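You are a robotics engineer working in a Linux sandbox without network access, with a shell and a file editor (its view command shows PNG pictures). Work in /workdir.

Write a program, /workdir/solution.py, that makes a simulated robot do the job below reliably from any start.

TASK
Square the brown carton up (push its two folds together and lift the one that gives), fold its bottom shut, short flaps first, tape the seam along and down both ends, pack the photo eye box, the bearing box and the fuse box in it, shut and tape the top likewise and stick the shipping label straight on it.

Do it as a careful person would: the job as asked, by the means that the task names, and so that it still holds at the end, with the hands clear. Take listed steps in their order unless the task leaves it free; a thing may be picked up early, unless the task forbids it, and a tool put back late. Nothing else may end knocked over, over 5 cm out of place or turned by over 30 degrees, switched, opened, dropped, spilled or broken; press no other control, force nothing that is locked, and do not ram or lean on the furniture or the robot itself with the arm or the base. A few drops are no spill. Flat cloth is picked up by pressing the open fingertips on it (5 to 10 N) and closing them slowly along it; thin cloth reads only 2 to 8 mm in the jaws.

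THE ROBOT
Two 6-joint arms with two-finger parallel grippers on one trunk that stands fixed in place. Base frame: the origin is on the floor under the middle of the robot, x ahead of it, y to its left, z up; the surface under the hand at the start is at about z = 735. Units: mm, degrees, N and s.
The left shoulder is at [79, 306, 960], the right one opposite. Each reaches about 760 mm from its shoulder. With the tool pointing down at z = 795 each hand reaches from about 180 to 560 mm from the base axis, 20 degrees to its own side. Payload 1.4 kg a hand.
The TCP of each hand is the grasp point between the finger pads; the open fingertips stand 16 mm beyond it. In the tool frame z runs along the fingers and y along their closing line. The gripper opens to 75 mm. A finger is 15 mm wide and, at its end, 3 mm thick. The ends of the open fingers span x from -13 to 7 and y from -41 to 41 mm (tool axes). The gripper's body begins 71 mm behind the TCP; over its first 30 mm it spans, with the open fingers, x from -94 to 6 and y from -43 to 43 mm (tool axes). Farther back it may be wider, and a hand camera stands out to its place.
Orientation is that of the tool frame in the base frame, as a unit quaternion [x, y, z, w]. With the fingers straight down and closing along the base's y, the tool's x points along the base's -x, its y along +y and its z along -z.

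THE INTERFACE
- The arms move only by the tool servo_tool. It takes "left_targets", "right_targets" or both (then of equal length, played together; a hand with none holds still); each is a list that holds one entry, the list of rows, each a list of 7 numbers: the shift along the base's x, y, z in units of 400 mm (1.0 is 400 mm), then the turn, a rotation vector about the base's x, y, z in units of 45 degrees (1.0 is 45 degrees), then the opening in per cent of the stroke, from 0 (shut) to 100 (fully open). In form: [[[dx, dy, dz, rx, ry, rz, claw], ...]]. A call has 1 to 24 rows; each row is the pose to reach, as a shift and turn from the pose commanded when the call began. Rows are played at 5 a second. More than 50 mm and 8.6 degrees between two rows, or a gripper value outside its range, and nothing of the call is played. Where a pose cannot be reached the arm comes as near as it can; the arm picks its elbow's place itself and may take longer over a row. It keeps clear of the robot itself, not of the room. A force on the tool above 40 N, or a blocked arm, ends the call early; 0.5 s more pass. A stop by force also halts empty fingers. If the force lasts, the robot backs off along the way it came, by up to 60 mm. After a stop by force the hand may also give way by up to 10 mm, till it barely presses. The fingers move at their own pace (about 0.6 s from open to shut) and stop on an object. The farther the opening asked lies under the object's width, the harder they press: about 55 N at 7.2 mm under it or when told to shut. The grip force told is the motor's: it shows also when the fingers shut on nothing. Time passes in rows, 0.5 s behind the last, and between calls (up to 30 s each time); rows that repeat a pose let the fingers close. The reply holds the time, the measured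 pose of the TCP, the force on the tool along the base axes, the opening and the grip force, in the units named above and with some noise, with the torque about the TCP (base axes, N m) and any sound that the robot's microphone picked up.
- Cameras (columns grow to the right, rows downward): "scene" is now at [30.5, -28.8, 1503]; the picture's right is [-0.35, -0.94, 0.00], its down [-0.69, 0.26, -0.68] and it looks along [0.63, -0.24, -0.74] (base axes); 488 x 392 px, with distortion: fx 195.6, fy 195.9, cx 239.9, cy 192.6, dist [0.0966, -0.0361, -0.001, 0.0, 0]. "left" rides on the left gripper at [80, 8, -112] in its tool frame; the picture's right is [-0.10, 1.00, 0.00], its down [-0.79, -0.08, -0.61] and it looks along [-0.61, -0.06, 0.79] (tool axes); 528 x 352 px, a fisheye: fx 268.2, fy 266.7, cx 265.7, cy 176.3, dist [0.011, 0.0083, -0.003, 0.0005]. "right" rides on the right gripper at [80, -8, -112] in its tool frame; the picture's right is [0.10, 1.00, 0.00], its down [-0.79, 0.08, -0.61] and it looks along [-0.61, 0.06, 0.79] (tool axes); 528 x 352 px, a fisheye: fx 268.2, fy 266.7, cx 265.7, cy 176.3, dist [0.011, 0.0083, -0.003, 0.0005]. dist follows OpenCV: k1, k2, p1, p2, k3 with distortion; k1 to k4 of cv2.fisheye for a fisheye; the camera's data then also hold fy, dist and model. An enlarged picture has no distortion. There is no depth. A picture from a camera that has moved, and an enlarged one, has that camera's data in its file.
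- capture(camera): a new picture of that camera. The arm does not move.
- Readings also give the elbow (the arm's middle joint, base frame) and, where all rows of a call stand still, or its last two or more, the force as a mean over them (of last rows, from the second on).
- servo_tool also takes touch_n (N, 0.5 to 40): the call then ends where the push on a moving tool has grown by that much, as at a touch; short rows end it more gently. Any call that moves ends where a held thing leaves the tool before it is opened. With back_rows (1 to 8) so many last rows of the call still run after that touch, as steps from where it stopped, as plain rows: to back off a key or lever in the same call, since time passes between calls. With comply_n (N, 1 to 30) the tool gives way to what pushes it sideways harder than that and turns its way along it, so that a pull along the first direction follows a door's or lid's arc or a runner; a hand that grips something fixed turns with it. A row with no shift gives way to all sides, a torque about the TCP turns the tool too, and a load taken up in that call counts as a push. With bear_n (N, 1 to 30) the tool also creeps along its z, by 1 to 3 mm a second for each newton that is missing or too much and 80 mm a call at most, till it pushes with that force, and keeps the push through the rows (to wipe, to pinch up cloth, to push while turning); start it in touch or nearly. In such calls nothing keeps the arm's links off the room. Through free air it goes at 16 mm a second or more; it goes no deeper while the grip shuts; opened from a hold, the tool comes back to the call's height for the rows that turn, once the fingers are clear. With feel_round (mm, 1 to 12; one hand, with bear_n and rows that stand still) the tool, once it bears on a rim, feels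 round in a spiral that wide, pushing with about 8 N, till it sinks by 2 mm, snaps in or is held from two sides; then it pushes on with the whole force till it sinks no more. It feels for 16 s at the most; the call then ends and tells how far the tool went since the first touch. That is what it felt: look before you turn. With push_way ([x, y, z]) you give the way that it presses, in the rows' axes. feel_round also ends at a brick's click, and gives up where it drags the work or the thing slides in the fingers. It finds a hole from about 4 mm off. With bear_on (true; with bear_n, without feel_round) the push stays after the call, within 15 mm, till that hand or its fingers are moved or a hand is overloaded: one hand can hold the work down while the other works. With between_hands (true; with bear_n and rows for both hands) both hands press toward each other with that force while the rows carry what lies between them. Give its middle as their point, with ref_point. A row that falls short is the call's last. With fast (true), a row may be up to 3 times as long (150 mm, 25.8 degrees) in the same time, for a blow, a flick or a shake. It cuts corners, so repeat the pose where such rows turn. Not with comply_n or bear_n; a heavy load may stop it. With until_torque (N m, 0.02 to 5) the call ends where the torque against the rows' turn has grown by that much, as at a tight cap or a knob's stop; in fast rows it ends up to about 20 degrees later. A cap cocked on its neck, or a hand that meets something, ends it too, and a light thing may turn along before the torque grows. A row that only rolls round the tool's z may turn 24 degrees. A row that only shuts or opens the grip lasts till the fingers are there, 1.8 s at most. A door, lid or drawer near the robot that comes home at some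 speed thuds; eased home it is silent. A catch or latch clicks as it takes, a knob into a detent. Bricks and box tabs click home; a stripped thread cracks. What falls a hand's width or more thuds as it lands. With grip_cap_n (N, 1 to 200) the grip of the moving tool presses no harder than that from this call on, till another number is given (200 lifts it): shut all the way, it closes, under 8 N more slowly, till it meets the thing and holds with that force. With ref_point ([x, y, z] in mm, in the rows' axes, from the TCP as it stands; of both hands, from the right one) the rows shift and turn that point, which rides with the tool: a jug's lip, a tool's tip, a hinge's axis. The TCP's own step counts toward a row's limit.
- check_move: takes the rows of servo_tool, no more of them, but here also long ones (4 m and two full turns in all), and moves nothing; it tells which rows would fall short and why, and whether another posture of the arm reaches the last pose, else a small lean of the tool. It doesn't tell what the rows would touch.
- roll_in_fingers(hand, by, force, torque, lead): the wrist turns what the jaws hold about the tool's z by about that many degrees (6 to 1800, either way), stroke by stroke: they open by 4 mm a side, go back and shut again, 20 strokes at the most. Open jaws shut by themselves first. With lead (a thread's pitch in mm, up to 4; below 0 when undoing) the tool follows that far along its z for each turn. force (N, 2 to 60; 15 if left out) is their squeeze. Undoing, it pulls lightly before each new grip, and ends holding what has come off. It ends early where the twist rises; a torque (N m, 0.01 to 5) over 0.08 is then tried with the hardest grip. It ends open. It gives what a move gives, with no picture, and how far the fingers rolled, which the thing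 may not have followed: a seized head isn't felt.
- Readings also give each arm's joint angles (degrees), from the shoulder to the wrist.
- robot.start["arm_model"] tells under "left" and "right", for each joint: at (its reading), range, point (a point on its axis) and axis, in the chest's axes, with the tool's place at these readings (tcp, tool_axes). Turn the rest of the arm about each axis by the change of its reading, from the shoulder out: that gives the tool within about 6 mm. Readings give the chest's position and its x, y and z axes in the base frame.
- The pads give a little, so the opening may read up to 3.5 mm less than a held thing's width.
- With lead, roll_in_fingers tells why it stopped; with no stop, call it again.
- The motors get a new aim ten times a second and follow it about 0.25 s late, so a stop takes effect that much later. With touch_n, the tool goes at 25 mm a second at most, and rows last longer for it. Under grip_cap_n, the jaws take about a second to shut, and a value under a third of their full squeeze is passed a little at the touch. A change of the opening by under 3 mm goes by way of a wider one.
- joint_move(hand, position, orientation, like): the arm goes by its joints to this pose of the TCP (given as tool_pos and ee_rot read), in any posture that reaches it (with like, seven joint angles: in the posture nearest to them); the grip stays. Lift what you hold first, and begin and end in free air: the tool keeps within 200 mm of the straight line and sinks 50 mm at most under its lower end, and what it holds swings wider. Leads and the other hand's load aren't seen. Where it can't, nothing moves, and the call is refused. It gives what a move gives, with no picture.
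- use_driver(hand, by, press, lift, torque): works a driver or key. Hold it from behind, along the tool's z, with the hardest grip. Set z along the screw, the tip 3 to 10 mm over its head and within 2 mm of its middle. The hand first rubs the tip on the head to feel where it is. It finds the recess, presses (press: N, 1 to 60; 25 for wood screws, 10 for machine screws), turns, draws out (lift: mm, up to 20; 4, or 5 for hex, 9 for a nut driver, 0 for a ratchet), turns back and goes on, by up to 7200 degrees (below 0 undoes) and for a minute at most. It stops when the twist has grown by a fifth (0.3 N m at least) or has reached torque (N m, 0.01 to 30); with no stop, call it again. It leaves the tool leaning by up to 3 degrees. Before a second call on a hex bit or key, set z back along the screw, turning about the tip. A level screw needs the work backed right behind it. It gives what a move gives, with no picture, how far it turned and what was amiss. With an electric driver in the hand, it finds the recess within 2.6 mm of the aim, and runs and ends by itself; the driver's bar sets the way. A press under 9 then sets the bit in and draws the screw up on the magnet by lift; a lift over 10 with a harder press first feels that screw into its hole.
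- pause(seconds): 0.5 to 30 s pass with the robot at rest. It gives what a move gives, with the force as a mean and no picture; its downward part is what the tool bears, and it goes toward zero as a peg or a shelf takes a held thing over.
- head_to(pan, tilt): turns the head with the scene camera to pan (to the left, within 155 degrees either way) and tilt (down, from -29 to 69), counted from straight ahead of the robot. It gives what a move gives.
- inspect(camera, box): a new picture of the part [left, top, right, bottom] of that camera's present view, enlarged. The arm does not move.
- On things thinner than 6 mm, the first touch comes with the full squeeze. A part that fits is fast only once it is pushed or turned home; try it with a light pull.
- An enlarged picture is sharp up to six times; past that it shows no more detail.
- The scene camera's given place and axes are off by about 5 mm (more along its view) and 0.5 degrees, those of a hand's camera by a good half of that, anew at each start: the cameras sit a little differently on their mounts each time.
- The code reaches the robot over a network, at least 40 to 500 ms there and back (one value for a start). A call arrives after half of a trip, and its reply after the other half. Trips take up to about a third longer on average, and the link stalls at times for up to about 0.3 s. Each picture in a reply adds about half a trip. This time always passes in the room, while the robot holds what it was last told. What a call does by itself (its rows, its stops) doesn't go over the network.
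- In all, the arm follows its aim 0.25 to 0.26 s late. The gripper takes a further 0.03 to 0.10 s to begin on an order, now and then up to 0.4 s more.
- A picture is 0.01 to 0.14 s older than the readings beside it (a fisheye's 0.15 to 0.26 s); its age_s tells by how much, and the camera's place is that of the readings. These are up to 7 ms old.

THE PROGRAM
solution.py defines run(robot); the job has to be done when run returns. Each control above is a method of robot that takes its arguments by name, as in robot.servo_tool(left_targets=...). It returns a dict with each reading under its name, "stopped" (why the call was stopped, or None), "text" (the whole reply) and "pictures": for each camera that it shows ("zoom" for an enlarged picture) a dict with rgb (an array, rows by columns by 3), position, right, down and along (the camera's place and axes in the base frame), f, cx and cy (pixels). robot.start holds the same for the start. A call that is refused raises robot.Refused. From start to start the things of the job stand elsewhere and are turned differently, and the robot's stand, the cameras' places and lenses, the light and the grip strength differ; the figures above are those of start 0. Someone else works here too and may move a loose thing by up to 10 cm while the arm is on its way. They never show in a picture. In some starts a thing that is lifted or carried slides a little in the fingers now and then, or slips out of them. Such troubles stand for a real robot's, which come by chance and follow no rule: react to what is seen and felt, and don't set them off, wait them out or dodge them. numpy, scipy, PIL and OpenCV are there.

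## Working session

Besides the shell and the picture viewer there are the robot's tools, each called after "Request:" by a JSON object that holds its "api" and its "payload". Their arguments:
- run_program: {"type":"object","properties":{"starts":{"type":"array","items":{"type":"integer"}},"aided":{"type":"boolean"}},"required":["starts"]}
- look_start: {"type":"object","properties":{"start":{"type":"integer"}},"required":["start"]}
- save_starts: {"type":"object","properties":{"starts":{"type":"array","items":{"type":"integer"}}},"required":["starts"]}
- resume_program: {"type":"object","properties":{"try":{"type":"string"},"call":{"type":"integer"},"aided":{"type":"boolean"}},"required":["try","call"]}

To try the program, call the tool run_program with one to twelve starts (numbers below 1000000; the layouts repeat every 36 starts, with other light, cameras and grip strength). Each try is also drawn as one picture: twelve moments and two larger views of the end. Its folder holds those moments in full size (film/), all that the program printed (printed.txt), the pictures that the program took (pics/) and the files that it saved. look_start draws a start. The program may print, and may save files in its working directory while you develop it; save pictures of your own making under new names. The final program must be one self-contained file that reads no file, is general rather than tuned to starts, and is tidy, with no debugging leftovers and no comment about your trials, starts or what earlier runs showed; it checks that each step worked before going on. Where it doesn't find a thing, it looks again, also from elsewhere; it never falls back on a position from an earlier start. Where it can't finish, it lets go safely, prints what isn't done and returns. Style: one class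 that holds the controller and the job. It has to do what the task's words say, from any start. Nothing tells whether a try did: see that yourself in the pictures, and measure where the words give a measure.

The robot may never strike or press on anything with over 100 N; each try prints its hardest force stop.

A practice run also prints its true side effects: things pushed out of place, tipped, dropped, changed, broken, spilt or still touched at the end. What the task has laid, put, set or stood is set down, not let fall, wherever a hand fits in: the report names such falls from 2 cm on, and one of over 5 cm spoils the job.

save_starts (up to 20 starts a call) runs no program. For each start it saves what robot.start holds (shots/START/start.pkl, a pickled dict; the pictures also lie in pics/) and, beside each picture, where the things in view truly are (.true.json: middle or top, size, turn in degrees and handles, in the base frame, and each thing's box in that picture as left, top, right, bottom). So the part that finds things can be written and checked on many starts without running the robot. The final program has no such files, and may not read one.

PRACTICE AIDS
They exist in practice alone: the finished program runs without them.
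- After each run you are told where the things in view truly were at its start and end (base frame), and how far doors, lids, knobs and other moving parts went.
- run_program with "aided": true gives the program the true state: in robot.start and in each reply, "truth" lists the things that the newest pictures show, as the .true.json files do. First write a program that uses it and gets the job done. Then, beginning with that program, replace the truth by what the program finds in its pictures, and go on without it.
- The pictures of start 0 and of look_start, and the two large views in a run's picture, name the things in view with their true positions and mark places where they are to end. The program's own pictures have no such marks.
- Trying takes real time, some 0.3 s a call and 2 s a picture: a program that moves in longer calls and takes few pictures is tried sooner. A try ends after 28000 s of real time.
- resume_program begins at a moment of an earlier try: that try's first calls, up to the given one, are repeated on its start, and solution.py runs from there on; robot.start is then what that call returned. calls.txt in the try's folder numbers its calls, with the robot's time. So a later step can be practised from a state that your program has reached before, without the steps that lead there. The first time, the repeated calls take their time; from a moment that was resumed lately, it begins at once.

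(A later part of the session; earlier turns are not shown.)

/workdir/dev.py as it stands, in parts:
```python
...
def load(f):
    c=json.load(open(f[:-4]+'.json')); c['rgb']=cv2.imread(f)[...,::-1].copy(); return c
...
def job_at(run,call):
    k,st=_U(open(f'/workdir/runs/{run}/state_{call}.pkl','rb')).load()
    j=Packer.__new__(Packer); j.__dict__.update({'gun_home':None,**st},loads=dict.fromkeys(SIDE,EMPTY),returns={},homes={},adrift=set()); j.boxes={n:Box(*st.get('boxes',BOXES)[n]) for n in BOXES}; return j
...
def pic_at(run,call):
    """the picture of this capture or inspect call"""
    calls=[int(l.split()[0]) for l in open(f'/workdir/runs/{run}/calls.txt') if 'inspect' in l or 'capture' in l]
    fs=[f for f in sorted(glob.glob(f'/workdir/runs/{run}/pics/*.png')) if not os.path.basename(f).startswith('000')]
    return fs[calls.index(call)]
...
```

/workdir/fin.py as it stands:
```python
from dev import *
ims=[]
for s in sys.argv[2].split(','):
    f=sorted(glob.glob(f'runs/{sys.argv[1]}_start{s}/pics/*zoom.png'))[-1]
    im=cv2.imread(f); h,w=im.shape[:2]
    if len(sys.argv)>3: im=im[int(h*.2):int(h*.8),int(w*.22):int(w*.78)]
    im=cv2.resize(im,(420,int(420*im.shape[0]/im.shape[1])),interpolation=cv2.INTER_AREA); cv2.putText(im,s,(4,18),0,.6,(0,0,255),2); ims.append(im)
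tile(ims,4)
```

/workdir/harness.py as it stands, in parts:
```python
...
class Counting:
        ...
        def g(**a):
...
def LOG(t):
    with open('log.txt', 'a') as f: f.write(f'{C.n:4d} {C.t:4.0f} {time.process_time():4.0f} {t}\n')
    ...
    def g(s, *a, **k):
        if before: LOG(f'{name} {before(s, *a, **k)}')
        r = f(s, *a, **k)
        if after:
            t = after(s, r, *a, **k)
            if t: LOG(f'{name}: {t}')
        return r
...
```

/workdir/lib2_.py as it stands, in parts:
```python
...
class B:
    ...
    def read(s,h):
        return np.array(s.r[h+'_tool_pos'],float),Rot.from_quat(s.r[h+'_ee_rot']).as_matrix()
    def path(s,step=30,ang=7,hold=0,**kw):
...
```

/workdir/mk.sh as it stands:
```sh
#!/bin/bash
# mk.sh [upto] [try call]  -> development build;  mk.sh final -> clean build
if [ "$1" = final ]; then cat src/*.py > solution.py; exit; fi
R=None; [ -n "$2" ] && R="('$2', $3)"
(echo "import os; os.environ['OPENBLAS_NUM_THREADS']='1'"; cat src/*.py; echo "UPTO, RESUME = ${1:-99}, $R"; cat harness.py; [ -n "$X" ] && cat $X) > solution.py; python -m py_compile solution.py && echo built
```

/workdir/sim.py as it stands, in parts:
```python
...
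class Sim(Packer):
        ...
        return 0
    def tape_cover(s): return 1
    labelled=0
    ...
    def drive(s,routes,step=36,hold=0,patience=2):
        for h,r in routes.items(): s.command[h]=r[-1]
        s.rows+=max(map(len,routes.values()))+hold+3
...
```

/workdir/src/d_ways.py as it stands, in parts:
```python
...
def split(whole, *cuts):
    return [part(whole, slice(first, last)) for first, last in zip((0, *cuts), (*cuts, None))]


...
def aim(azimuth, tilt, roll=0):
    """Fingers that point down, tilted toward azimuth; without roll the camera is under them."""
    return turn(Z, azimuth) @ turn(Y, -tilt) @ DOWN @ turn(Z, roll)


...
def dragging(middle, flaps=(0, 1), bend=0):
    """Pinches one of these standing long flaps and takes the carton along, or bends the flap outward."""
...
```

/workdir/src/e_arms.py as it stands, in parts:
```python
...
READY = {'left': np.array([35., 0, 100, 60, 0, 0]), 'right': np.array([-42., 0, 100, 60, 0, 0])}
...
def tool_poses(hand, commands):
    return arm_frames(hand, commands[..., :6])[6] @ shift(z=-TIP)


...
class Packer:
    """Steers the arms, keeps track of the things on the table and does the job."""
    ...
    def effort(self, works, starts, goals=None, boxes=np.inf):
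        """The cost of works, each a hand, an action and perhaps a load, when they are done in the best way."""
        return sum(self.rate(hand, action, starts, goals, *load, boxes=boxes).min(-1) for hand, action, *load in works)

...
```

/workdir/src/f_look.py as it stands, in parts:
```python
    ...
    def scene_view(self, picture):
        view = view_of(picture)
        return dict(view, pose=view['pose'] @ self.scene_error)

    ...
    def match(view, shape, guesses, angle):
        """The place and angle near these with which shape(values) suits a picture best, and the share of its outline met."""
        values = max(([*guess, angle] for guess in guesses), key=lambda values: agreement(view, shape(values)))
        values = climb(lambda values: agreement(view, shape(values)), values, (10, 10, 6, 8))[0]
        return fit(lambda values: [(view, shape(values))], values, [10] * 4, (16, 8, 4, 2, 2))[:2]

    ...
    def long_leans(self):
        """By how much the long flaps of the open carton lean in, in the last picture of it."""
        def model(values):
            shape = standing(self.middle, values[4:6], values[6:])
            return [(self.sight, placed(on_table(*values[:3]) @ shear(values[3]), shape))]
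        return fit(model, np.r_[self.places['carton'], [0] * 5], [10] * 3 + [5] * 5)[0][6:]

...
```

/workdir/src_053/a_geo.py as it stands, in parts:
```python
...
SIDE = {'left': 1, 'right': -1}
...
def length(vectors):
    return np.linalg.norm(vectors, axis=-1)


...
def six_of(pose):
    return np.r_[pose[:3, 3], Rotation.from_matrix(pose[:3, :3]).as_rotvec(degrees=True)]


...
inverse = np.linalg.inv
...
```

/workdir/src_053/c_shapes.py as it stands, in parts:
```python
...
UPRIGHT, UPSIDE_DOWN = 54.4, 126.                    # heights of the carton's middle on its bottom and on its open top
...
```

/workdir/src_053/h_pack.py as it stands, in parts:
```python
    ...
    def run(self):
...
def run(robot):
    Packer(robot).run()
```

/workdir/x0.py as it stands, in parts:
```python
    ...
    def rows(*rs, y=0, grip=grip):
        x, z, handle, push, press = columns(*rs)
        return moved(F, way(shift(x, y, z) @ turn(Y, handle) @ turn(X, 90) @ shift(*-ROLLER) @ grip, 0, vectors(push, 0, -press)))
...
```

```bash
cd /workdir && sed -i 's/^    def tape_cover(s): return 1/    def tape_cover(s): return 1\n    def long_leans(s): return np.zeros(2)/' sim.py && cat > q5.py <<'E'
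from dev import *
import re
for d in sorted(glob.glob('runs/053_start*')):
    L=open(d+'/log.txt').read().split('\n'); run=os.path.basename(d)
    k=[i for i,l in enumerate(L) if '==== 12' in l]
    if not k: continue
    call=int(L[k[0]].split()[0]); j=job_at(run,call)
    pls=[]
    for l in L[k[0]:]:
        m=re.match(r'\s*(\d+).*measure: (\d) \[(.*?)\]',l)
        if m: pls.append((int(m[1]),np.array(m[3].split(),float)))
        if '|' in l: break
    out=[]
    for c,pl in (pls[0],pls[-1]):
        j.places['carton']=pl; j.sight=j.scene_view(load(pic_at(run,c)))
        out.append(f"{pl.round()} leans {j.long_leans()} "+str([[round(float(j.effort([(h,dragging(UPRIGHT,[f],28))],pl))) for h in SIDE] for f in (0,1)]))
    print(run[9:],*out)
E
python q5.py
```

```text
132 [ 397.  -42. -166.] leans [1.9 1. ] [[707, 0], [0, 1]] [ 398.  -46. -118.] leans [ 1.5 -1.6] [[1170, 1], [0, 0]]
28 [ 364.  -26. -157.] leans [-1.1  2.8] [[797, 0], [0, 1]] [ 370.  -32. -119.] leans [-0.6  1.2] [[911, 1], [0, 0]]
30 [ 451.  -64. -150.] leans [0.5 0.5] [[1844, 0], [0, 0]] [ 454.  -69. -111.] leans [ 0.7 -2.2] [[1699, 23], [0, 0]]
31 [ 415.   -0. -154.] leans [1.4 0.4] [[833, 0], [0, 1]] [ 413.   -7. -115.] leans [1.7 0.4] [[1009, 2], [0, 0]]
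33 [ 391. -104. -152.] leans [1.2 2.7] [[1834, 0], [1, 0]] [ 392. -107. -118.] leans [ 1.4 -1.4] [[1632, 1], [0, 0]]
34 [ 514. -381. -131.] leans [0.8 0. ] [[4880, 531], [2225, 0]] [ 471. -180.  -95.] leans [-0.2 -0.5] [[1432, 498], [4, 0]]
35 [ 402.  -33. -165.] leans [1.3 2.2] [[689, 0], [0, 1]] [ 406.  -37. -118.] leans [0.5 0.1] [[1114, 1], [0, 0]]
73 [ 355. -112. -166.] leans [ 1.1 -0.8] [[1367, 0], [0, 0]] [ 359. -116. -114.] leans [ 0.8 -2.4] [[1011, 1], [0, 0]]
76 [ 502. -174. -140.] leans [0.2 1.3] [[3390, 2], [851, 0]] [ 468. -177.  -97.] leans [-0.2 -3.8] [[1501, 607], [4, 0]]
80 [ 344.   -6. -163.] leans [4.8 0.8] [[454, 0], [0, 1]] [ 353.  -10. -105.] leans [5.2 0.7] [[426, 3], [0, 0]]
```

```bash
cd /workdir && cat > q6.py <<'E'
from dev import *
j=job_at('053_start80',328)
class R:
    class Refused(Exception): pass
    def __init__(s,script): s.script=script; s.aim={h:tool_poses(h,j.command[h]) for h in SIDE}; s.n=0
    def servo_tool(s,grip_cap_n,**t):
        text,row,share=s.script.get(s.n,('',None,1)); s.n+=1
        for k,v in t.items():
            h=k.split('_')[0]; rows=np.vstack([np.zeros(7),v[0]]); json.dumps(v)
            assert 1<=len(v[0])<=24
            r=rows[-1] if row is None else rows[row-1]+(rows[row]-rows[row-1])*(share if h=='left' else 1)
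            far=0 if row is None else length(rows[row][:3]-r[:3])*400
            if h=='left' and text: text=text%(row,row,far)
            P=s.aim[h].copy(); P[:3,:3]=Rotation.from_rotvec(np.radians(r[3:6]*45)).as_matrix()@P[:3,:3]; P[:3,3]+=r[:3]*400; s.aim[h]=P
            print(' call',s.n,h,len(v[0]),text[-40:])
        return dict(j.reading,stopped=None,text=text)
T='left hand out of reach, approached as far as the arm can: row %d (row %d: the arm would meet the other arm; short by %.1f mm and 1.0 degrees)'
for script in ({}, {0:(T,3,.4)}, {0:(T,3,.4),1:(T,1,0),2:(T,20,.5)}):
    j=job_at('053_start80',328); j.robot=R(script)
    goal={h:np.r_[READY[h],40]+ (10,5,-8,3,20,30,0) for h in SIDE}
    j.drive({h:g[None] for h,g in goal.items()},10,1)
    for h in SIDE: print(h,six_of(inverse(j.robot.aim[h])@tool_poses(h,j.command[h])),j.command[h]-goal[h],j.adrift)
E
python q6.py | cut -c1-150 | tail -42; cat > x_bend.py <<'E'

_leans = Packer.long_leans
def leans(s):
    r = _leans(s); LOG(f'long_leans {r}')
    if not hasattr(s, 'forced') and r.max() < 3.3 and int(abs(s.places['label'][0])) % 2:
        s.forced = 1; r = r + 9 * (r == r.max()); LOG('forced')
    return r
Packer.long_leans = leans
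E
(python sim.py "[8]" 1 | tail -12 | cut -c1-150)
```

```text
 call 1 left 24 
 call 1 right 24 
 call 2 left 24 
 call 2 right 24 
 call 3 left 15 
 call 3 right 15 
left [ 0. -0.  0. -0. -0. -0.] [0. 0. 0. 0. 0. 0. 0.] set()
right [ 0.  0.  0. -0. -0. -0.] [0. 0. 0. 0. 0. 0. 0.] set()
 call 1 left 24 er arm; short by 7.2 mm and 1.0 degrees)
 call 1 right 24 er arm; short by 7.2 mm and 1.0 degrees)
 call 2 left 24 
 call 2 right 24 
 call 3 left 24 
 call 3 right 24 
 call 4 left 12 
 call 4 right 12 
left [-0.1  0.   0.  -0.  -0.   0. ] [0. 0. 0. 0. 0. 0. 0.] {'left'}
right [-0.  0.  0.  0.  0. -0.] [0. 0. 0. 0. 0. 0. 0.] {'left'}
 call 1 left 24 er arm; short by 7.2 mm and 1.0 degrees)
 call 1 right 24 er arm; short by 7.2 mm and 1.0 degrees)
 call 2 left 24 r arm; short by 12.5 mm and 1.0 degrees)
 call 2 right 24 r arm; short by 12.5 mm and 1.0 degrees)
 call 3 left 24 er arm; short by 5.7 mm and 1.0 degrees)
 call 3 right 24 er arm; short by 5.7 mm and 1.0 degrees)
 call 4 left 24 
 call 4 right 24 
 call 5 left 15 
 call 5 right 15 
left [-0.1 -0.   0.  -0.  -0.  -0. ] [0. 0. 0. 0. 0. 0. 0.] {'left'}
right [ 0.  0.  0. -0. -0. -0.] [0. 0. 0. 0. 0. 0. 0.] {'left'}
 8 fold the long flaps an  8.2s r1 drag [379. -38.  16.] l1 l1 l0 r1 r3 r3
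 8 lay it on end           2.9s l0 r0 tip [379. -38.  16.]
 8 set it upright          1.0s l1 r0 tip [379. -38.  16.]
 8 pack the photo eye box 10.7s BOX photo [277. 107.  45.] r0 r3 r q6=22 gap=48
 8 pack the bearing box    0.3s l0 l4 l q6=-57 gap=27
 8 pack the fuse box       0.4s l0 l1 l q6=-62 gap=55
 8 fold the short flaps o  2.7s r0 drag [ 375.  -43. -117.] l0 r1
 8 fold the long flaps an  3.9s r0 drag [402. -59.  16.] l2 l2 l0 r1 r11 r11
 8 put the tape gun back   0.0s
 8 lay the label on        4.1s l0 r1 shove78 [ 403. -159.    6.] l2 r0
 8 press the label on      0.1s r0
8 done worst 11 fold the long flaps an rows 1563
```

```bash
cd /workdir && X=x_bend.py ./mk.sh && cp -r src src_054
```

```text
built
```

Request:
{"api": "run_program", "payload": {"starts": [80,129,34,28,29,26,144,149,153,158,163,167], "aided": true}}

```text
start 80: the program ran to its end; ended at 1365 s after 549 calls; force stops 0; side effects: none; picture: runs/054_start80/film.png
truly, at the start (base frame, mm): brown carton middle [326.0, -247.0, 737.0], turned -104.0 degrees; photo eye box middle [265.0, 48.0, 754.0], turned -20.0 degrees; brown carton inside top [283.0, -236.0, 813.0], turned -104.0 degrees; bearing box middle [407.0, 243.0, 750.0], turned 147.0 degrees; fuse box middle [385.0, 72.0, 748.0], turned 4.0 degrees; shipping label middle [557.0, 89.0, 810.0], turned -69.0 degrees; brown carton left wall middle [335.0, -213.0, 743.0], turned to 2.0 degrees (shut 90.0, open 0.0); brown carton left bottom flap middle [253.0, -192.0, 743.0], turned to 0.0 degrees (shut 90.0, open 0.0); brown carton left top flap middle [417.0, -235.0, 743.0], turned to 0.0 degrees (shut 90.0, open 0.0); brown carton front bottom flap middle [240.0, -225.0, 737.0], turned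 to 0.0 degrees (shut 90.0, open 0.0); brown carton front top flap middle [412.0, -270.0, 737.0], turned to 0.0 degrees (shut 90.0, open 0.0); brown carton back wall middle [289.0, -393.0, 746.0], turned to 178.0 degrees (shut 90.0, open 0.0); brown carton back bottom flap middle [203.0, -370.0, 746.0], turned to 0.0 degrees (shut 90.0, open 0.0); brown carton back top flap middle [375.0, -415.0, 746.0], turned to 0.0 degrees (shut 90.0, open 0.0); carton leaflet middle [656.0, -249.0, 868.0], turned -90.0 degrees; red tape gun middle [451.0, -537.0, 764.0], turned 0.0 degrees
truly, at the end (base frame, mm): brown carton middle [420.0, -226.0, 787.0], turned -167.0 degrees; fuse box middle [442.0, -175.0, 755.0], turned 13.0 degrees; shipping label middle [390.0, -120.0, 840.0], turned -77.0 degrees
truly, parts that move: brown carton left wall turns from 90 (shut) to 0 (open) degrees: 2 at the start, 2 to 135 on the way, 87.7 at the end; brown carton left bottom flap turns from 90 (shut) to 0 (open) degrees: 0 at the start, 0 to 168.9 on the way, 89.7 at the end; brown carton left top flap turns from 90 (shut) to 0 (open) degrees: 0 at the start, 0 to 156.1 on the way, 90.3 at the end; brown carton front bottom flap turns from 90 (shut) to 0 (open) degrees: 0 at the start, 0 to 90.4 on the way, 90 at the end; brown carton front top flap turns from 90 (shut) to 0 (open) degrees: 0 at the start, 0 to 90.4 on the way, 90.2 at the end; brown carton back wall turns from 90 (shut) to 0 (open) degrees: 178 at the start, 45 to 178 on the way, 92.3 at the end; brown carton back bottom flap turns from 90 (shut) to 0 (open) degrees: 0 at the start, -1.5 to 90.3 on the way, 90 at the end; brown carton back top flap turns from 90 (shut) to 0 (open) degrees: 0 at the start, -2.3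 to 90.3 on the way, 90.2 at the end

start 129: the program ran to its end; ended at 1465 s after 556 calls; force stops 0; side effects: none; picture: runs/054_start129/film.png
truly, at the start (base frame, mm): brown carton middle [305.0, -122.0, 737.0], turned -74.0 degrees; photo eye box middle [284.0, 66.0, 754.0], turned -25.0 degrees; brown carton inside top [262.0, -134.0, 813.0], turned -74.0 degrees; bearing box middle [384.0, 169.0, 750.0], turned -49.0 degrees; fuse box middle [444.0, 310.0, 748.0], turned -36.0 degrees; shipping label middle [527.0, 55.0, 810.0], turned -65.0 degrees; brown carton left wall middle [295.0, -89.0, 743.0], turned to 2.0 degrees (shut 90.0, open 0.0); brown carton front bottom flap middle [219.0, -146.0, 737.0], turned to 0.0 degrees (shut 90.0, open 0.0); brown carton left bottom flap middle [213.0, -112.0, 743.0], turned to 0.0 degrees (shut 90.0, open 0.0); brown carton back wall middle [345.0, -267.0, 746.0], turned to 178.0 degrees (shut 90.0, open 0.0); brown carton back bottom flap middle [260.0, -291.0, 746.0], turned to 0.0 degrees (shut 90.0, open 0.0); brown carton left top flap middle [377.0, -66.0, 743.0], turned to 0.0 degrees (shut 90.0, open 0.0); brown carton front top flap middle [390.0, -98.0, 737.0], turned to 0.0 degrees (shut 90.0, open 0.0); brown carton back top flap middle [431.0, -243.0, 746.0], turned to 0.0 degrees (shut 90.0, open 0.0); label feeder middle [551.0, 66.0, 772.0], turned -65.0 degrees; red tape gun middle [397.0, -477.0, 764.0], turned 1.0 degrees
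truly, at the end (base frame, mm): brown carton middle [452.0, -200.0, 787.0], turned -175.0 degrees; fuse box middle [479.0, -152.0, 755.0], turned 6.0 degrees; shipping label middle [439.0, -97.0, 840.0], turned -85.0 degrees; red tape gun middle [393.0, -479.0, 764.0], turned 2.0 degrees
truly, parts that move: brown carton left wall turns from 90 (shut) to 0 (open) degrees: 2 at the start, 2 to 135 on the way, 87.7 at the end; brown carton front bottom flap turns from 90 (shut) to 0 (open) degrees: 0 at the start, 0 to 90.5 on the way, 90 at the end; brown carton left bottom flap turns from 90 (shut) to 0 (open) degrees: 0 at the start, 0 to 156.5 on the way, 89.7 at the end; brown carton back wall turns from 90 (shut) to 0 (open) degrees: 178 at the start, 45 to 178 on the way, 92.3 at the end; brown carton back bottom flap turns from 90 (shut) to 0 (open) degrees: 0 at the start, -1.3 to 90.4 on the way, 90 at the end; brown carton left top flap turns from 90 (shut) to 0 (open) degrees: 0 at the start, 0 to 154.6 on the way, 93.3 at the end; brown carton front top flap turns from 90 (shut) to 0 (open) degrees: 0 at the start, 0 to 90.4 on the way, 90.2 at the end; brown carton back top flap turns from 90 (shut) to 0 (open) degrees: 0 at the start, -3.1 to 90.4 on the way, 90.2 at the end

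start 34: the program ran to its end; ended at 1447 s after 578 calls; force stops 0; side effects: none; picture: runs/054_start34/film.png
truly, at the start (base frame, mm): photo eye box middle [428.0, -16.0, 754.0], turned 96.0 degrees; brown carton inside top [490.0, -225.0, 813.0], turned -105.0 degrees; bearing box middle [478.0, 148.0, 750.0], turned -20.0 degrees; fuse box middle [516.0, 15.0, 748.0], turned -83.0 degrees; shipping label middle [745.0, -81.0, 810.0], turned -57.0 degrees; brown carton back bottom flap middle [408.0, -358.0, 746.0], turned to 0.0 degrees (shut 90.0, open 0.0); brown carton front bottom flap middle [447.0, -213.0, 737.0], turned to 0.0 degrees (shut 90.0, open 0.0); brown carton left bottom flap middle [460.0, -180.0, 743.0], turned to 0.0 degrees (shut 90.0, open 0.0); brown carton right bottom flap middle [402.0, -393.0, 739.0], turned to -0.0 degrees (shut 90.0, open 0.0); brown carton back wall middle [494.0, -381.0, 746.0], turned to 178.0 degrees (shut 90.0, open 0.0); brown carton left wall middle [542.0, -203.0, 743.0], turned to 2.0 degrees (shut 90.0, open 0.0); brown carton back top flap middle [579.0, -405.0, 746.0], turned to 0.0 degrees (shut 90.0, open 0.0); brown carton left top flap middle [624.0, -225.0, 743.0], turned to 0.0 degrees (shut 90.0, open 0.0); brown carton front top flap middle [618.0, -260.0, 737.0], turned to 0.0 degrees (shut 90.0, open 0.0)
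truly, at the end (base frame, mm): brown carton middle [488.0, 7.0, 787.0], turned -180.0 degrees; fuse box middle [518.0, 56.0, 755.0], turned 2.0 degrees; shipping label middle [482.0, 119.0, 840.0], turned -89.0 degrees
truly, parts that move: brown carton back bottom flap turns from 90 (shut) to 0 (open) degrees: 0 at the start, -1.4 to 90.4 on the way, 90 at the end; brown carton front bottom flap turns from 90 (shut) to 0 (open) degrees: 0 at the start, 0 to 90.4 on the way, 90 at the end; brown carton left bottom flap turns from 90 (shut) to 0 (open) degrees: 0 at the start, 0 to 158.9 on the way, 89.7 at the end; brown carton right bottom flap turns from 90 (shut) to 0 (open) degrees: -0 at the start, -0 to 154.8 on the way, 89.7 at the end; brown carton back wall turns from 90 (shut) to 0 (open) degrees: 178 at the start, 45 to 178 on the way, 92.6 at the end; brown carton left wall turns from 90 (shut) to 0 (open) degrees: 2 at the start, 2 to 135 on the way, 87.4 at the end; brown carton back top flap turns from 90 (shut) to 0 (open) degrees: 0 at the start, -1.4 to 90.4 on the way, 90.2 at the end; brown carton left top flap turns from 90 (shut) to 0 (open) degrees: 0 at the start, 0 to 156.1 on the way, 90.8 at the end

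start 28: the program ran to its end; ended at 1054 s after 443 calls; force stops 0; side effects: none; picture: runs/054_start28/film.png
truly, at the start (base frame, mm): brown carton middle [411.0, -125.0, 737.0], turned -90.0 degrees; photo eye box middle [493.0, 99.0, 754.0], turned -95.0 degrees; brown carton inside top [366.0, -125.0, 813.0], turned -90.0 degrees; bearing box middle [540.0, 239.0, 750.0], turned 59.0 degrees; fuse box middle [364.0, 247.0, 748.0], turned 115.0 degrees; shipping label middle [586.0, 125.0, 810.0], turned -90.0 degrees; brown carton left bottom flap middle [326.0, -90.0, 743.0], turned to 0.0 degrees (shut 90.0, open 0.0); brown carton front bottom flap middle [322.0, -125.0, 737.0], turned to 0.0 degrees (shut 90.0, open 0.0); brown carton left wall middle [411.0, -90.0, 743.0], turned to 2.0 degrees (shut 90.0, open 0.0); brown carton back bottom flap middle [322.0, -275.0, 746.0], turned to 0.0 degrees (shut 90.0, open 0.0); brown carton left top flap middle [496.0, -90.0, 743.0], turned to 0.0 degrees (shut 90.0, open 0.0); brown carton back wall middle [411.0, -275.0, 746.0], turned to 178.0 degrees (shut 90.0, open 0.0); brown carton front top flap middle [500.0, -125.0, 737.0], turned to 0.0 degrees (shut 90.0, open 0.0); brown carton back top flap middle [500.0, -275.0, 746.0], turned to 0.0 degrees (shut 90.0, open 0.0); label feeder middle [612.0, 125.0, 772.0], turned -90.0 degrees
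truly, at the end (base frame, mm): brown carton middle [427.0, -11.0, 787.0], turned 17.0 degrees; fuse box middle [493.0, -106.0, 755.0], turned -165.0 degrees; shipping label middle [443.0, -56.0, 840.0], turned -73.0 degrees
truly, parts that move: brown carton left bottom flap turns from 90 (shut) to 0 (open) degrees: 0 at the start, 0 to 158.2 on the way, 89.7 at the end; brown carton front bottom flap turns from 90 (shut) to 0 (open) degrees: 0 at the start, -0.3 to 90.6 on the way, 90 at the end; brown carton left wall turns from 90 (shut) to 0 (open) degrees: 2 at the start, 2 to 135 on the way, 88.8 at the end; brown carton back bottom flap turns from 90 (shut) to 0 (open) degrees: 0 at the start, 0 to 90.7 on the way, 90 at the end; brown carton left top flap turns from 90 (shut) to 0 (open) degrees: 0 at the start, -0.7 to 144.5 on the way, 90 at the end; brown carton back wall turns from 90 (shut) to 0 (open) degrees: 178 at the start, 45 to 178 on the way, 91.2 at the end; brown carton front top flap turns from 90 (shut) to 0 (open) degrees: 0 at the start, -2.4 to 90.4 on the way, 90.3 at the end; brown carton back top flap turns from 90 (shut) to 0 (open) degrees: 0 at the start, 0 to 90.5 on the way, 90.1 at the end

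start 29: the program ran to its end; ended at 1248 s after 544 calls; force stops 0; side effects: none; picture: runs/054_start29/film.png
truly, at the start (base frame, mm): brown carton middle [477.0, -256.0, 737.0], turned -107.0 degrees; photo eye box middle [439.0, -15.0, 754.0], turned -15.0 degrees; brown carton inside top [434.0, -243.0, 813.0], turned -107.0 degrees; bearing box middle [305.0, -9.0, 750.0], turned 137.0 degrees; fuse box middle [383.0, 87.0, 748.0], turned -5.0 degrees; shipping label middle [493.0, 109.0, 810.0], turned -73.0 degrees; brown carton back bottom flap middle [349.0, -373.0, 746.0], turned to 0.0 degrees (shut 90.0, open 0.0); brown carton front bottom flap middle [392.0, -230.0, 737.0], turned to 0.0 degrees (shut 90.0, open 0.0); brown carton left bottom flap middle [406.0, -197.0, 743.0], turned to 0.0 degrees (shut 90.0, open 0.0); brown carton back wall middle [434.0, -399.0, 746.0], turned to 178.0 degrees (shut 90.0, open 0.0); brown carton left wall middle [487.0, -222.0, 743.0], turned to 2.0 degrees (shut 90.0, open 0.0); brown carton back top flap middle [518.0, -425.0, 746.0], turned to 0.0 degrees (shut 90.0, open 0.0); brown carton front top flap middle [562.0, -281.0, 737.0], turned to 0.0 degrees (shut 90.0, open 0.0); brown carton left top flap middle [569.0, -247.0, 743.0], turned to 0.0 degrees (shut 90.0, open 0.0); label feeder middle [518.0, 117.0, 772.0], turned -73.0 degrees
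truly, at the end (base frame, mm): brown carton middle [460.0, -218.0, 787.0], turned -167.0 degrees; bearing box middle [420.0, -189.0, 757.0], turned -77.0 degrees; fuse box middle [479.0, -171.0, 755.0], turned 13.0 degrees; shipping label middle [434.0, -116.0, 840.0], turned -78.0 degrees
truly, parts that move: brown carton back bottom flap turns from 90 (shut) to 0 (open) degrees: 0 at the start, -1.4 to 90.4 on the way, 90 at the end; brown carton front bottom flap turns from 90 (shut) to 0 (open) degrees: 0 at the start, 0 to 90.5 on the way, 90 at the end; brown carton left bottom flap turns from 90 (shut) to 0 (open) degrees: 0 at the start, 0 to 159.1 on the way, 89.7 at the end; brown carton back wall turns from 90 (shut) to 0 (open) degrees: 178 at the start, 45 to 178 on the way, 92.5 at the end; brown carton left wall turns from 90 (shut) to 0 (open) degrees: 2 at the start, 2 to 135 on the way, 87.5 at the end; brown carton back top flap turns from 90 (shut) to 0 (open) degrees: 0 at the start, -3.4 to 90.4 on the way, 90.2 at the end; brown carton front top flap turns from 90 (shut) to 0 (open) degrees: 0 at the start, -2.7 to 90.4 on the way, 90.2 at the end; brown carton left top flap turns from 90 (shut) to 0 (open) degrees: 0 at the start, 0 to 154 on the way, 93.1 at the end

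start 26: the program ran to its end; ended at 1365 s after 509 calls; force stops 0; side effects: none; picture: runs/054_start26/film.png
truly, at the start (base frame, mm): brown carton middle [456.0, -352.0, 737.0], turned -130.0 degrees; photo eye box middle [324.0, -170.0, 754.0], turned 18.0 degrees; brown carton inside top [421.0, -324.0, 813.0], turned -130.0 degrees; bearing box middle [379.0, 21.0, 750.0], turned 11.0 degrees; fuse box middle [323.0, 140.0, 748.0], turned -145.0 degrees; shipping label middle [489.0, -15.0, 810.0], turned -95.0 degrees; brown carton back bottom flap middle [291.0, -410.0, 746.0], turned to 0.0 degrees (shut 90.0, open 0.0); brown carton front bottom flap middle [388.0, -295.0, 737.0], turned to 0.0 degrees (shut 90.0, open 0.0); brown carton left bottom flap middle [413.0, -271.0, 743.0], turned to 0.0 degrees (shut 90.0, open 0.0); brown carton back wall middle [359.0, -467.0, 746.0], turned to 178.0 degrees (shut 90.0, open 0.0); brown carton left wall middle [478.0, -325.0, 743.0], turned to 2.0 degrees (shut 90.0, open 0.0); brown carton back top flap middle [427.0, -524.0, 746.0], turned to 0.0 degrees (shut 90.0, open 0.0); brown carton front top flap middle [524.0, -410.0, 737.0], turned to 0.0 degrees (shut 90.0, open 0.0); brown carton left top flap middle [543.0, -380.0, 743.0], turned to 0.0 degrees (shut 90.0, open 0.0); label feeder middle [515.0, -17.0, 772.0], turned -95.0 degrees
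truly, at the end (base frame, mm): brown carton middle [462.0, -99.0, 787.0], turned -1.0 degrees; bearing box middle [433.0, -213.0, 756.0], turned 179.0 degrees; fuse box middle [496.0, -208.0, 755.0], turned 179.0 degrees; shipping label middle [459.0, -144.0, 840.0], turned -91.0 degrees
truly, parts that move: brown carton back bottom flap turns from 90 (shut) to 0 (open) degrees: 0 at the start, -1.9 to 90.4 on the way, 90 at the end; brown carton front bottom flap turns from 90 (shut) to 0 (open) degrees: 0 at the start, -0.7 to 90.4 on the way, 90 at the end; brown carton left bottom flap turns from 90 (shut) to 0 (open) degrees: 0 at the start, 0 to 155.4 on the way, 89.7 at the end; brown carton back wall turns from 90 (shut) to 0 (open) degrees: 178 at the start, 45 to 178 on the way, 92.5 at the end; brown carton left wall turns from 90 (shut) to 0 (open) degrees: 2 at the start, 2 to 135 on the way, 87.5 at the end; brown carton back top flap turns from 90 (shut) to 0 (open) degrees: 0 at the start, -3 to 90.4 on the way, 90.1 at the end; brown carton front top flap turns from 90 (shut) to 0 (open) degrees: 0 at the start, -3.2 to 90.4 on the way, 90.3 at the end; brown carton left top flap turns from 90 (shut) to 0 (open) degrees: 0 at the start, 0 to 153 on the way, 92.1 at the end

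start 144: the program ran to its end; ended at 1334 s after 530 calls; force stops 0; side effects: none; picture: runs/054_start144/film.png
truly, at the start (base frame, mm): brown carton middle [459.0, -256.0, 737.0], turned -82.0 degrees; photo eye box middle [545.0, 32.0, 754.0], turned -91.0 degrees; brown carton inside top [415.0, -262.0, 813.0], turned -82.0 degrees; bearing box middle [413.0, -49.0, 750.0], turned 57.0 degrees; fuse box middle [400.0, 49.0, 748.0], turned 165.0 degrees; shipping label middle [682.0, -18.0, 810.0], turned -58.0 degrees; brown carton front bottom flap middle [371.0, -268.0, 737.0], turned to 0.0 degrees (shut 90.0, open 0.0); brown carton left bottom flap middle [370.0, -233.0, 743.0], turned to 0.0 degrees (shut 90.0, open 0.0); brown carton back bottom flap middle [392.0, -416.0, 746.0], turned to 0.0 degrees (shut 90.0, open 0.0); brown carton left wall middle [455.0, -221.0, 743.0], turned to 2.0 degrees (shut 90.0, open 0.0); brown carton back wall middle [480.0, -404.0, 746.0], turned to 178.0 degrees (shut 90.0, open 0.0); brown carton left top flap middle [539.0, -209.0, 743.0], turned to 0.0 degrees (shut 90.0, open 0.0); brown carton front top flap middle [547.0, -244.0, 737.0], turned to 0.0 degrees (shut 90.0, open 0.0); brown carton back top flap middle [568.0, -392.0, 746.0], turned to 0.0 degrees (shut 90.0, open 0.0); red tape gun middle [474.0, -583.0, 764.0], turned 12.0 degrees
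truly, at the end (base frame, mm): brown carton middle [428.0, -91.0, 787.0], turned -158.0 degrees; fuse box middle [436.0, -39.0, 754.0], turned 24.0 degrees; shipping label middle [410.0, -48.0, 840.0], turned -68.0 degrees
truly, parts that move: brown carton front bottom flap turns from 90 (shut) to 0 (open) degrees: 0 at the start, 0 to 90.4 on the way, 90 at the end; brown carton left bottom flap turns from 90 (shut) to 0 (open) degrees: 0 at the start, 0 to 155.5 on the way, 89.7 at the end; brown carton back bottom flap turns from 90 (shut) to 0 (open) degrees: 0 at the start, -1.5 to 90.4 on the way, 90 at the end; brown carton left wall turns from 90 (shut) to 0 (open) degrees: 2 at the start, 2 to 135 on the way, 87.4 at the end; brown carton back wall turns from 90 (shut) to 0 (open) degrees: 178 at the start, 45 to 178 on the way, 92.6 at the end; brown carton left top flap turns from 90 (shut) to 0 (open) degrees: 0 at the start, 0 to 153.6 on the way, 92.3 at the end; brown carton front top flap turns from 90 (shut) to 0 (open) degrees: 0 at the start, -0.3 to 90.4 on the way, 90.3 at the end; brown carton back top flap turns from 90 (shut) to 0 (open) degrees: 0 at the start, -3 to 90.4 on the way, 90.2 at the end

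start 149: the program ran to its end; ended at 1059 s after 416 calls; force stops 0; side effects: none; picture: runs/054_start149/film.png
truly, at the start (base frame, mm): brown carton middle [454.0, -189.0, 737.0], turned -87.0 degrees; photo eye box middle [316.0, 145.0, 754.0], turned -156.0 degrees; brown carton inside top [409.0, -192.0, 813.0], turned -87.0 degrees; bearing box middle [392.0, -16.0, 750.0], turned 7.0 degrees; fuse box middle [335.0, 261.0, 748.0], turned 106.0 degrees; shipping label middle [576.0, 67.0, 810.0], turned -94.0 degrees; brown carton front bottom flap middle [365.0, -194.0, 737.0], turned to 0.0 degrees (shut 90.0, open 0.0); brown carton back bottom flap middle [374.0, -344.0, 746.0], turned to 0.0 degrees (shut 90.0, open 0.0); brown carton left bottom flap middle [367.0, -159.0, 743.0], turned to 0.0 degrees (shut 90.0, open 0.0); brown carton back wall middle [462.0, -339.0, 746.0], turned to 178.0 degrees (shut 90.0, open 0.0); brown carton left wall middle [452.0, -154.0, 743.0], turned to 2.0 degrees (shut 90.0, open 0.0); brown carton front top flap middle [543.0, -184.0, 737.0], turned to 0.0 degrees (shut 90.0, open 0.0); brown carton back top flap middle [551.0, -334.0, 746.0], turned to 0.0 degrees (shut 90.0, open 0.0); brown carton left top flap middle [537.0, -149.0, 743.0], turned to 0.0 degrees (shut 90.0, open 0.0); label feeder middle [602.0, 65.0, 772.0], turned -94.0 degrees; red tape gun middle [466.0, -577.0, 764.0], turned 34.0 degrees
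truly, at the end (base frame, mm): brown carton middle [407.0, -15.0, 787.0], turned 11.0 degrees; fuse box middle [465.0, -117.0, 755.0], turned -168.0 degrees; shipping label middle [429.0, -119.0, 840.0], turned -79.0 degrees
truly, parts that move: brown carton front bottom flap turns from 90 (shut) to 0 (open) degrees: 0 at the start, 0 to 90.4 on the way, 90 at the end; brown carton back bottom flap turns from 90 (shut) to 0 (open) degrees: 0 at the start, -0.2 to 90.4 on the way, 90 at the end; brown carton left bottom flap turns from 90 (shut) to 0 (open) degrees: 0 at the start, 0 to 156.5 on the way, 89.7 at the end; brown carton back wall turns from 90 (shut) to 0 (open) degrees: 178 at the start, 45 to 178 on the way, 92.4 at the end; brown carton left wall turns from 90 (shut) to 0 (open) degrees: 2 at the start, 2 to 135 on the way, 87.6 at the end; brown carton front top flap turns from 90 (shut) to 0 (open) degrees: 0 at the start, -4.6 to 90.4 on the way, 90.3 at the end; brown carton back top flap turns from 90 (shut) to 0 (open) degrees: 0 at the start, -0.3 to 90.4 on the way, 90.2 at the end; brown carton left top flap turns from 90 (shut) to 0 (open) degrees: 0 at the start, -1.5 to 154.5 on the way, 92.8 at the end

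start 153: the program ran to its end; ended at 1102 s after 445 calls; force stops 0; side effects: none; picture: runs/054_start153/film.png
truly, at the start (base frame, mm): brown carton middle [348.0, -129.0, 737.0], turned -69.0 degrees; photo eye box middle [323.0, 99.0, 754.0], turned -31.0 degrees; brown carton inside top [306.0, -145.0, 813.0], turned -69.0 degrees; bearing box middle [420.0, 236.0, 750.0], turned 52.0 degrees; fuse box middle [460.0, 121.0, 748.0], turned 101.0 degrees; shipping label middle [644.0, 93.0, 810.0], turned -96.0 degrees; brown carton left wall middle [335.0, -96.0, 743.0], turned to 2.0 degrees (shut 90.0, open 0.0); brown carton back wall middle [402.0, -268.0, 746.0], turned to 178.0 degrees (shut 90.0, open 0.0); brown carton front bottom flap middle [265.0, -161.0, 737.0], turned to 0.0 degrees (shut 90.0, open 0.0); brown carton left bottom flap middle [256.0, -127.0, 743.0], turned to 0.0 degrees (shut 90.0, open 0.0); brown carton front top flap middle [431.0, -97.0, 737.0], turned to 0.0 degrees (shut 90.0, open 0.0); brown carton left top flap middle [415.0, -65.0, 743.0], turned to 0.0 degrees (shut 90.0, open 0.0); brown carton back bottom flap middle [319.0, -301.0, 746.0], turned to 0.0 degrees (shut 90.0, open 0.0); brown carton back top flap middle [485.0, -236.0, 746.0], turned to 0.0 degrees (shut 90.0, open 0.0); carton leaflet middle [733.0, -236.0, 868.0], turned -72.0 degrees; label feeder middle [669.0, 90.0, 772.0], turned -96.0 degrees
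truly, at the end (base frame, mm): brown carton middle [405.0, -12.0, 787.0], turned 17.0 degrees; fuse box middle [469.0, -104.0, 755.0], turned -164.0 degrees; shipping label middle [419.0, -52.0, 840.0], turned -73.0 degrees
truly, parts that move: brown carton left wall turns from 90 (shut) to 0 (open) degrees: 2 at the start, 2 to 135 on the way, 88 at the end; brown carton back wall turns from 90 (shut) to 0 (open) degrees: 178 at the start, 45 to 178 on the way, 92 at the end; brown carton front bottom flap turns from 90 (shut) to 0 (open) degrees: 0 at the start, 0 to 90.5 on the way, 90 at the end; brown carton left bottom flap turns from 90 (shut) to 0 (open) degrees: 0 at the start, 0 to 156.8 on the way, 89.7 at the end; brown carton front top flap turns from 90 (shut) to 0 (open) degrees: 0 at the start, -4.7 to 90.4 on the way, 90.4 at the end; brown carton left top flap turns from 90 (shut) to 0 (open) degrees: 0 at the start, -1.4 to 153.9 on the way, 92.5 at the end; brown carton back bottom flap turns from 90 (shut) to 0 (open) degrees: 0 at the start, -0.7 to 90.5 on the way, 90 at the end; brown carton back top flap turns from 90 (shut) to 0 (open) degrees: 0 at the start, 0 to 90.5 on the way, 90.1 at the end

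start 158: the program ran to its end; ended at 963 s after 389 calls; force stops 0; side effects: none; picture: runs/054_start158/film.png
truly, at the start (base frame, mm): brown carton middle [462.0, -180.0, 737.0], turned -103.0 degrees; photo eye box middle [408.0, 45.0, 754.0], turned -53.0 degrees; brown carton inside top [418.0, -170.0, 813.0], turned -103.0 degrees; bearing box middle [333.0, 183.0, 750.0], turned -83.0 degrees; fuse box middle [434.0, 179.0, 748.0], turned 33.0 degrees; shipping label middle [560.0, 109.0, 810.0], turned -124.0 degrees; brown carton left bottom flap middle [387.0, -126.0, 743.0], turned to 0.0 degrees (shut 90.0, open 0.0); brown carton front bottom flap middle [375.0, -160.0, 737.0], turned to 0.0 degrees (shut 90.0, open 0.0); brown carton left wall middle [470.0, -146.0, 743.0], turned to 2.0 degrees (shut 90.0, open 0.0); brown carton back bottom flap middle [341.0, -306.0, 746.0], turned to 0.0 degrees (shut 90.0, open 0.0); brown carton right bottom flap middle [337.0, -341.0, 739.0], turned to -0.0 degrees (shut 90.0, open 0.0); brown carton back wall middle [427.0, -326.0, 746.0], turned to 178.0 degrees (shut 90.0, open 0.0); brown carton left top flap middle [552.0, -165.0, 743.0], turned to 0.0 degrees (shut 90.0, open 0.0); brown carton front top flap middle [548.0, -200.0, 737.0], turned to 0.0 degrees (shut 90.0, open 0.0); brown carton back top flap middle [514.0, -346.0, 746.0], turned to 0.0 degrees (shut 90.0, open 0.0); label feeder middle [581.0, 95.0, 772.0], turned -124.0 degrees
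truly, at the end (base frame, mm): brown carton middle [395.0, 9.0, 787.0], turned 14.0 degrees; fuse box middle [455.0, -85.0, 755.0], turned 15.0 degrees; shipping label middle [422.0, -96.0, 840.0], turned -77.0 degrees
truly, parts that move: brown carton left bottom flap turns from 90 (shut) to 0 (open) degrees: 0 at the start, 0 to 159.6 on the way, 89.7 at the end; brown carton front bottom flap turns from 90 (shut) to 0 (open) degrees: 0 at the start, -0.5 to 90.5 on the way, 90 at the end; brown carton left wall turns from 90 (shut) to 0 (open) degrees: 2 at the start, 2 to 135 on the way, 88.1 at the end; brown carton back bottom flap turns from 90 (shut) to 0 (open) degrees: 0 at the start, -1.5 to 90.6 on the way, 90 at the end; brown carton right bottom flap turns from 90 (shut) to 0 (open) degrees: -0 at the start, -0 to 156.3 on the way, 89.7 at the end; brown carton back wall turns from 90 (shut) to 0 (open) degrees: 178 at the start, 45 to 178 on the way, 91.9 at the end; brown carton left top flap turns from 90 (shut) to 0 (open) degrees: 0 at the start, -1.5 to 155.5 on the way, 93.4 at the end; brown carton front top flap turns from 90 (shut) to 0 (open) degrees: 0 at the start, -4.3 to 90.4 on the way, 90.4 at the end

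start 163: the program ran to its end; ended at 1478 s after 560 calls; force stops 0; side effects: none; picture: runs/054_start163/film.png
truly, at the start (base frame, mm): brown carton middle [478.0, -260.0, 737.0], turned 13.0 degrees; photo eye box middle [410.0, 181.0, 754.0], turned 29.0 degrees; brown carton inside top [488.0, -304.0, 813.0], turned 13.0 degrees; bearing box middle [590.0, 278.0, 750.0], turned -66.0 degrees; fuse box middle [510.0, 47.0, 748.0], turned 91.0 degrees; shipping label middle [607.0, 51.0, 810.0], turned -104.0 degrees; brown carton left wall middle [444.0, -268.0, 743.0], turned to 2.0 degrees (shut 90.0, open 0.0); brown carton left bottom flap middle [463.0, -351.0, 743.0], turned to 0.0 degrees (shut 90.0, open 0.0); brown carton left top flap middle [425.0, -185.0, 743.0], turned to 0.0 degrees (shut 90.0, open 0.0); brown carton front bottom flap middle [498.0, -347.0, 737.0], turned to 0.0 degrees (shut 90.0, open 0.0); brown carton front top flap middle [458.0, -174.0, 737.0], turned to 0.0 degrees (shut 90.0, open 0.0); brown carton back wall middle [624.0, -227.0, 746.0], turned to 178.0 degrees (shut 90.0, open 0.0); brown carton back bottom flap middle [644.0, -313.0, 746.0], turned to 0.0 degrees (shut 90.0, open 0.0); brown carton back top flap middle [604.0, -140.0, 746.0], turned to 0.0 degrees (shut 90.0, open 0.0); label feeder middle [633.0, 45.0, 772.0], turned -104.0 degrees; red tape gun middle [535.0, -546.0, 764.0], turned -4.0 degrees
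truly, at the end (base frame, mm): brown carton middle [448.0, -199.0, 787.0], turned -175.0 degrees; fuse box middle [475.0, -151.0, 755.0], turned -174.0 degrees; shipping label middle [435.0, -91.0, 840.0], turned -85.0 degrees
truly, parts that move: brown carton left wall turns from 90 (shut) to 0 (open) degrees: 2 at the start, 2 to 135 on the way, 87.6 at the end; brown carton left bottom flap turns from 90 (shut) to 0 (open) degrees: 0 at the start, 0 to 156.7 on the way, 89.7 at the end; brown carton left top flap turns from 90 (shut) to 0 (open) degrees: 0 at the start, 0 to 153.7 on the way, 93.1 at the end; brown carton front bottom flap turns from 90 (shut) to 0 (open) degrees: 0 at the start, -0.1 to 90.5 on the way, 90 at the end; brown carton front top flap turns from 90 (shut) to 0 (open) degrees: 0 at the start, 0 to 90.4 on the way, 90.3 at the end; brown carton back wall turns from 90 (shut) to 0 (open) degrees: 178 at the start, 45 to 178 on the way, 92.4 at the end; brown carton back bottom flap turns from 90 (shut) to 0 (open) degrees: 0 at the start, -1 to 90.4 on the way, 90 at the end; brown carton back top flap turns from 90 (shut) to 0 (open) degrees: 0 at the start, -2.8 to 90.4 on the way, 90.3 at the end

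start 167: the program ran to its end; ended at 1107 s after 458 calls; force stops 0; side effects: none; picture: runs/054_start167/film.png
truly, at the start (base frame, mm): brown carton middle [349.0, -120.0, 737.0], turned -75.0 degrees; photo eye box middle [325.0, 68.0, 754.0], turned 171.0 degrees; brown carton inside top [306.0, -132.0, 813.0], turned -75.0 degrees; bearing box middle [526.0, -5.0, 750.0], turned 56.0 degrees; fuse box middle [373.0, 175.0, 748.0], turned -135.0 degrees; shipping label middle [557.0, 125.0, 810.0], turned -91.0 degrees; brown carton left bottom flap middle [258.0, -109.0, 743.0], turned to 0.0 degrees (shut 90.0, open 0.0); brown carton left wall middle [339.0, -86.0, 743.0], turned to 2.0 degrees (shut 90.0, open 0.0); brown carton front bottom flap middle [263.0, -144.0, 737.0], turned to 0.0 degrees (shut 90.0, open 0.0); label feeder middle [583.0, 124.0, 772.0], turned -91.0 degrees; brown carton left top flap middle [421.0, -64.0, 743.0], turned to 0.0 degrees (shut 90.0, open 0.0); brown carton front top flap middle [434.0, -97.0, 737.0], turned to 0.0 degrees (shut 90.0, open 0.0); brown carton back wall middle [388.0, -265.0, 746.0], turned to 178.0 degrees (shut 90.0, open 0.0); brown carton back bottom flap middle [302.0, -288.0, 746.0], turned to 0.0 degrees (shut 90.0, open 0.0); brown carton back top flap middle [474.0, -241.0, 746.0], turned to 0.0 degrees (shut 90.0, open 0.0); red tape gun middle [417.0, -475.0, 764.0], turned 12.0 degrees
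truly, at the end (base frame, mm): brown carton middle [447.0, -197.0, 787.0], turned -173.0 degrees; fuse box middle [473.0, -147.0, 755.0], turned 7.0 degrees; shipping label middle [433.0, -94.0, 840.0], turned -84.0 degrees
truly, parts that move: brown carton left bottom flap turns from 90 (shut) to 0 (open) degrees: 0 at the start, 0 to 159.1 on the way, 89.7 at the end; brown carton left wall turns from 90 (shut) to 0 (open) degrees: 2 at the start, 2 to 135 on the way, 88.1 at the end; brown carton front bottom flap turns from 90 (shut) to 0 (open) degrees: 0 at the start, 0 to 90.5 on the way, 90 at the end; brown carton left top flap turns from 90 (shut) to 0 (open) degrees: 0 at the start, 0 to 157.8 on the way, 92.5 at the end; brown carton front top flap turns from 90 (shut) to 0 (open) degrees: 0 at the start, 0 to 90.4 on the way, 90.3 at the end; brown carton back wall turns from 90 (shut) to 0 (open) degrees: 178 at the start, 45 to 178 on the way, 91.9 at the end; brown carton back bottom flap turns from 90 (shut) to 0 (open) degrees: 0 at the start, -1.5 to 90.4 on the way, 90 at the end; brown carton back top flap turns from 90 (shut) to 0 (open) degrees: 0 at the start, -4.5 to 90.4 on the way, 90.3 at the end
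```

```bash
cd /workdir; for d in runs/054_start*; do echo "$(basename $d): $(cat $d/printed.txt | cut -c1-100) R$(grep -c REACH $d/log.txt) $(grep -E 'let_go|thud' $d/log.txt | sed -E 's/ +/ /g; s/let_go RuntimeError: //' | cut -d' ' -f2,5- | cut -c1-60 | uniq -f1 | tr '\n' ';') | $(grep -E 'long_leans|forced' $d/log.txt | sed -E 's/.*long_leans //; s/.*forced/F/' | tr '\n' ' ') $(grep -oE 'tape_cover: .{4}' $d/log.txt | cut -c13- | tr '\n' ' ')"; done; python fin.py 054 80,129,34,28,29,26,144,149,153,158,163,167
```

```text
054_start129:  R0 86 stopped in row 8 (left hand): the held thing left the too;104 the photo eye box is not in the fingers;330 stopped in row 8 (left hand): the held thing left the to; | [ 0.2 -0.7]  
054_start144:  R0 346 the bearing box is not in the fingers; | [-0.8  2.3] F [-0.8  0.4]  
054_start149:  R0  | [1.1 1.6]  
054_start153:  R9  | [0.7 2.1] F [ 0.9 -0.7]  
054_start158:  R0  | [1. 2.]  
054_start163:  R0 185 the carton did not turn over; | [1.1 1.2] F [ 1.1 -0.3]  
054_start167:  R0  | [0.8 2.2]  
054_start26:  R0  | [ 2.2 -0.7]  
054_start28:  R9  | [0.2 1.9]  
054_start29:  R0 78 the photo eye box is no longer where it was;211 stopped in row 10 (right hand): the held thing left the ;340 stopped in row 9 (right hand): the held thing left the t; | [ 1.3 -0.1] F [-1.  0.]  
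054_start34:  R0  | [1.1 0. ] F [-0.7  1.3]  
054_start80:  R0 91 stopped in row 9 (right hand): the held thing left the to; | [-0.2 -0.5]  
```

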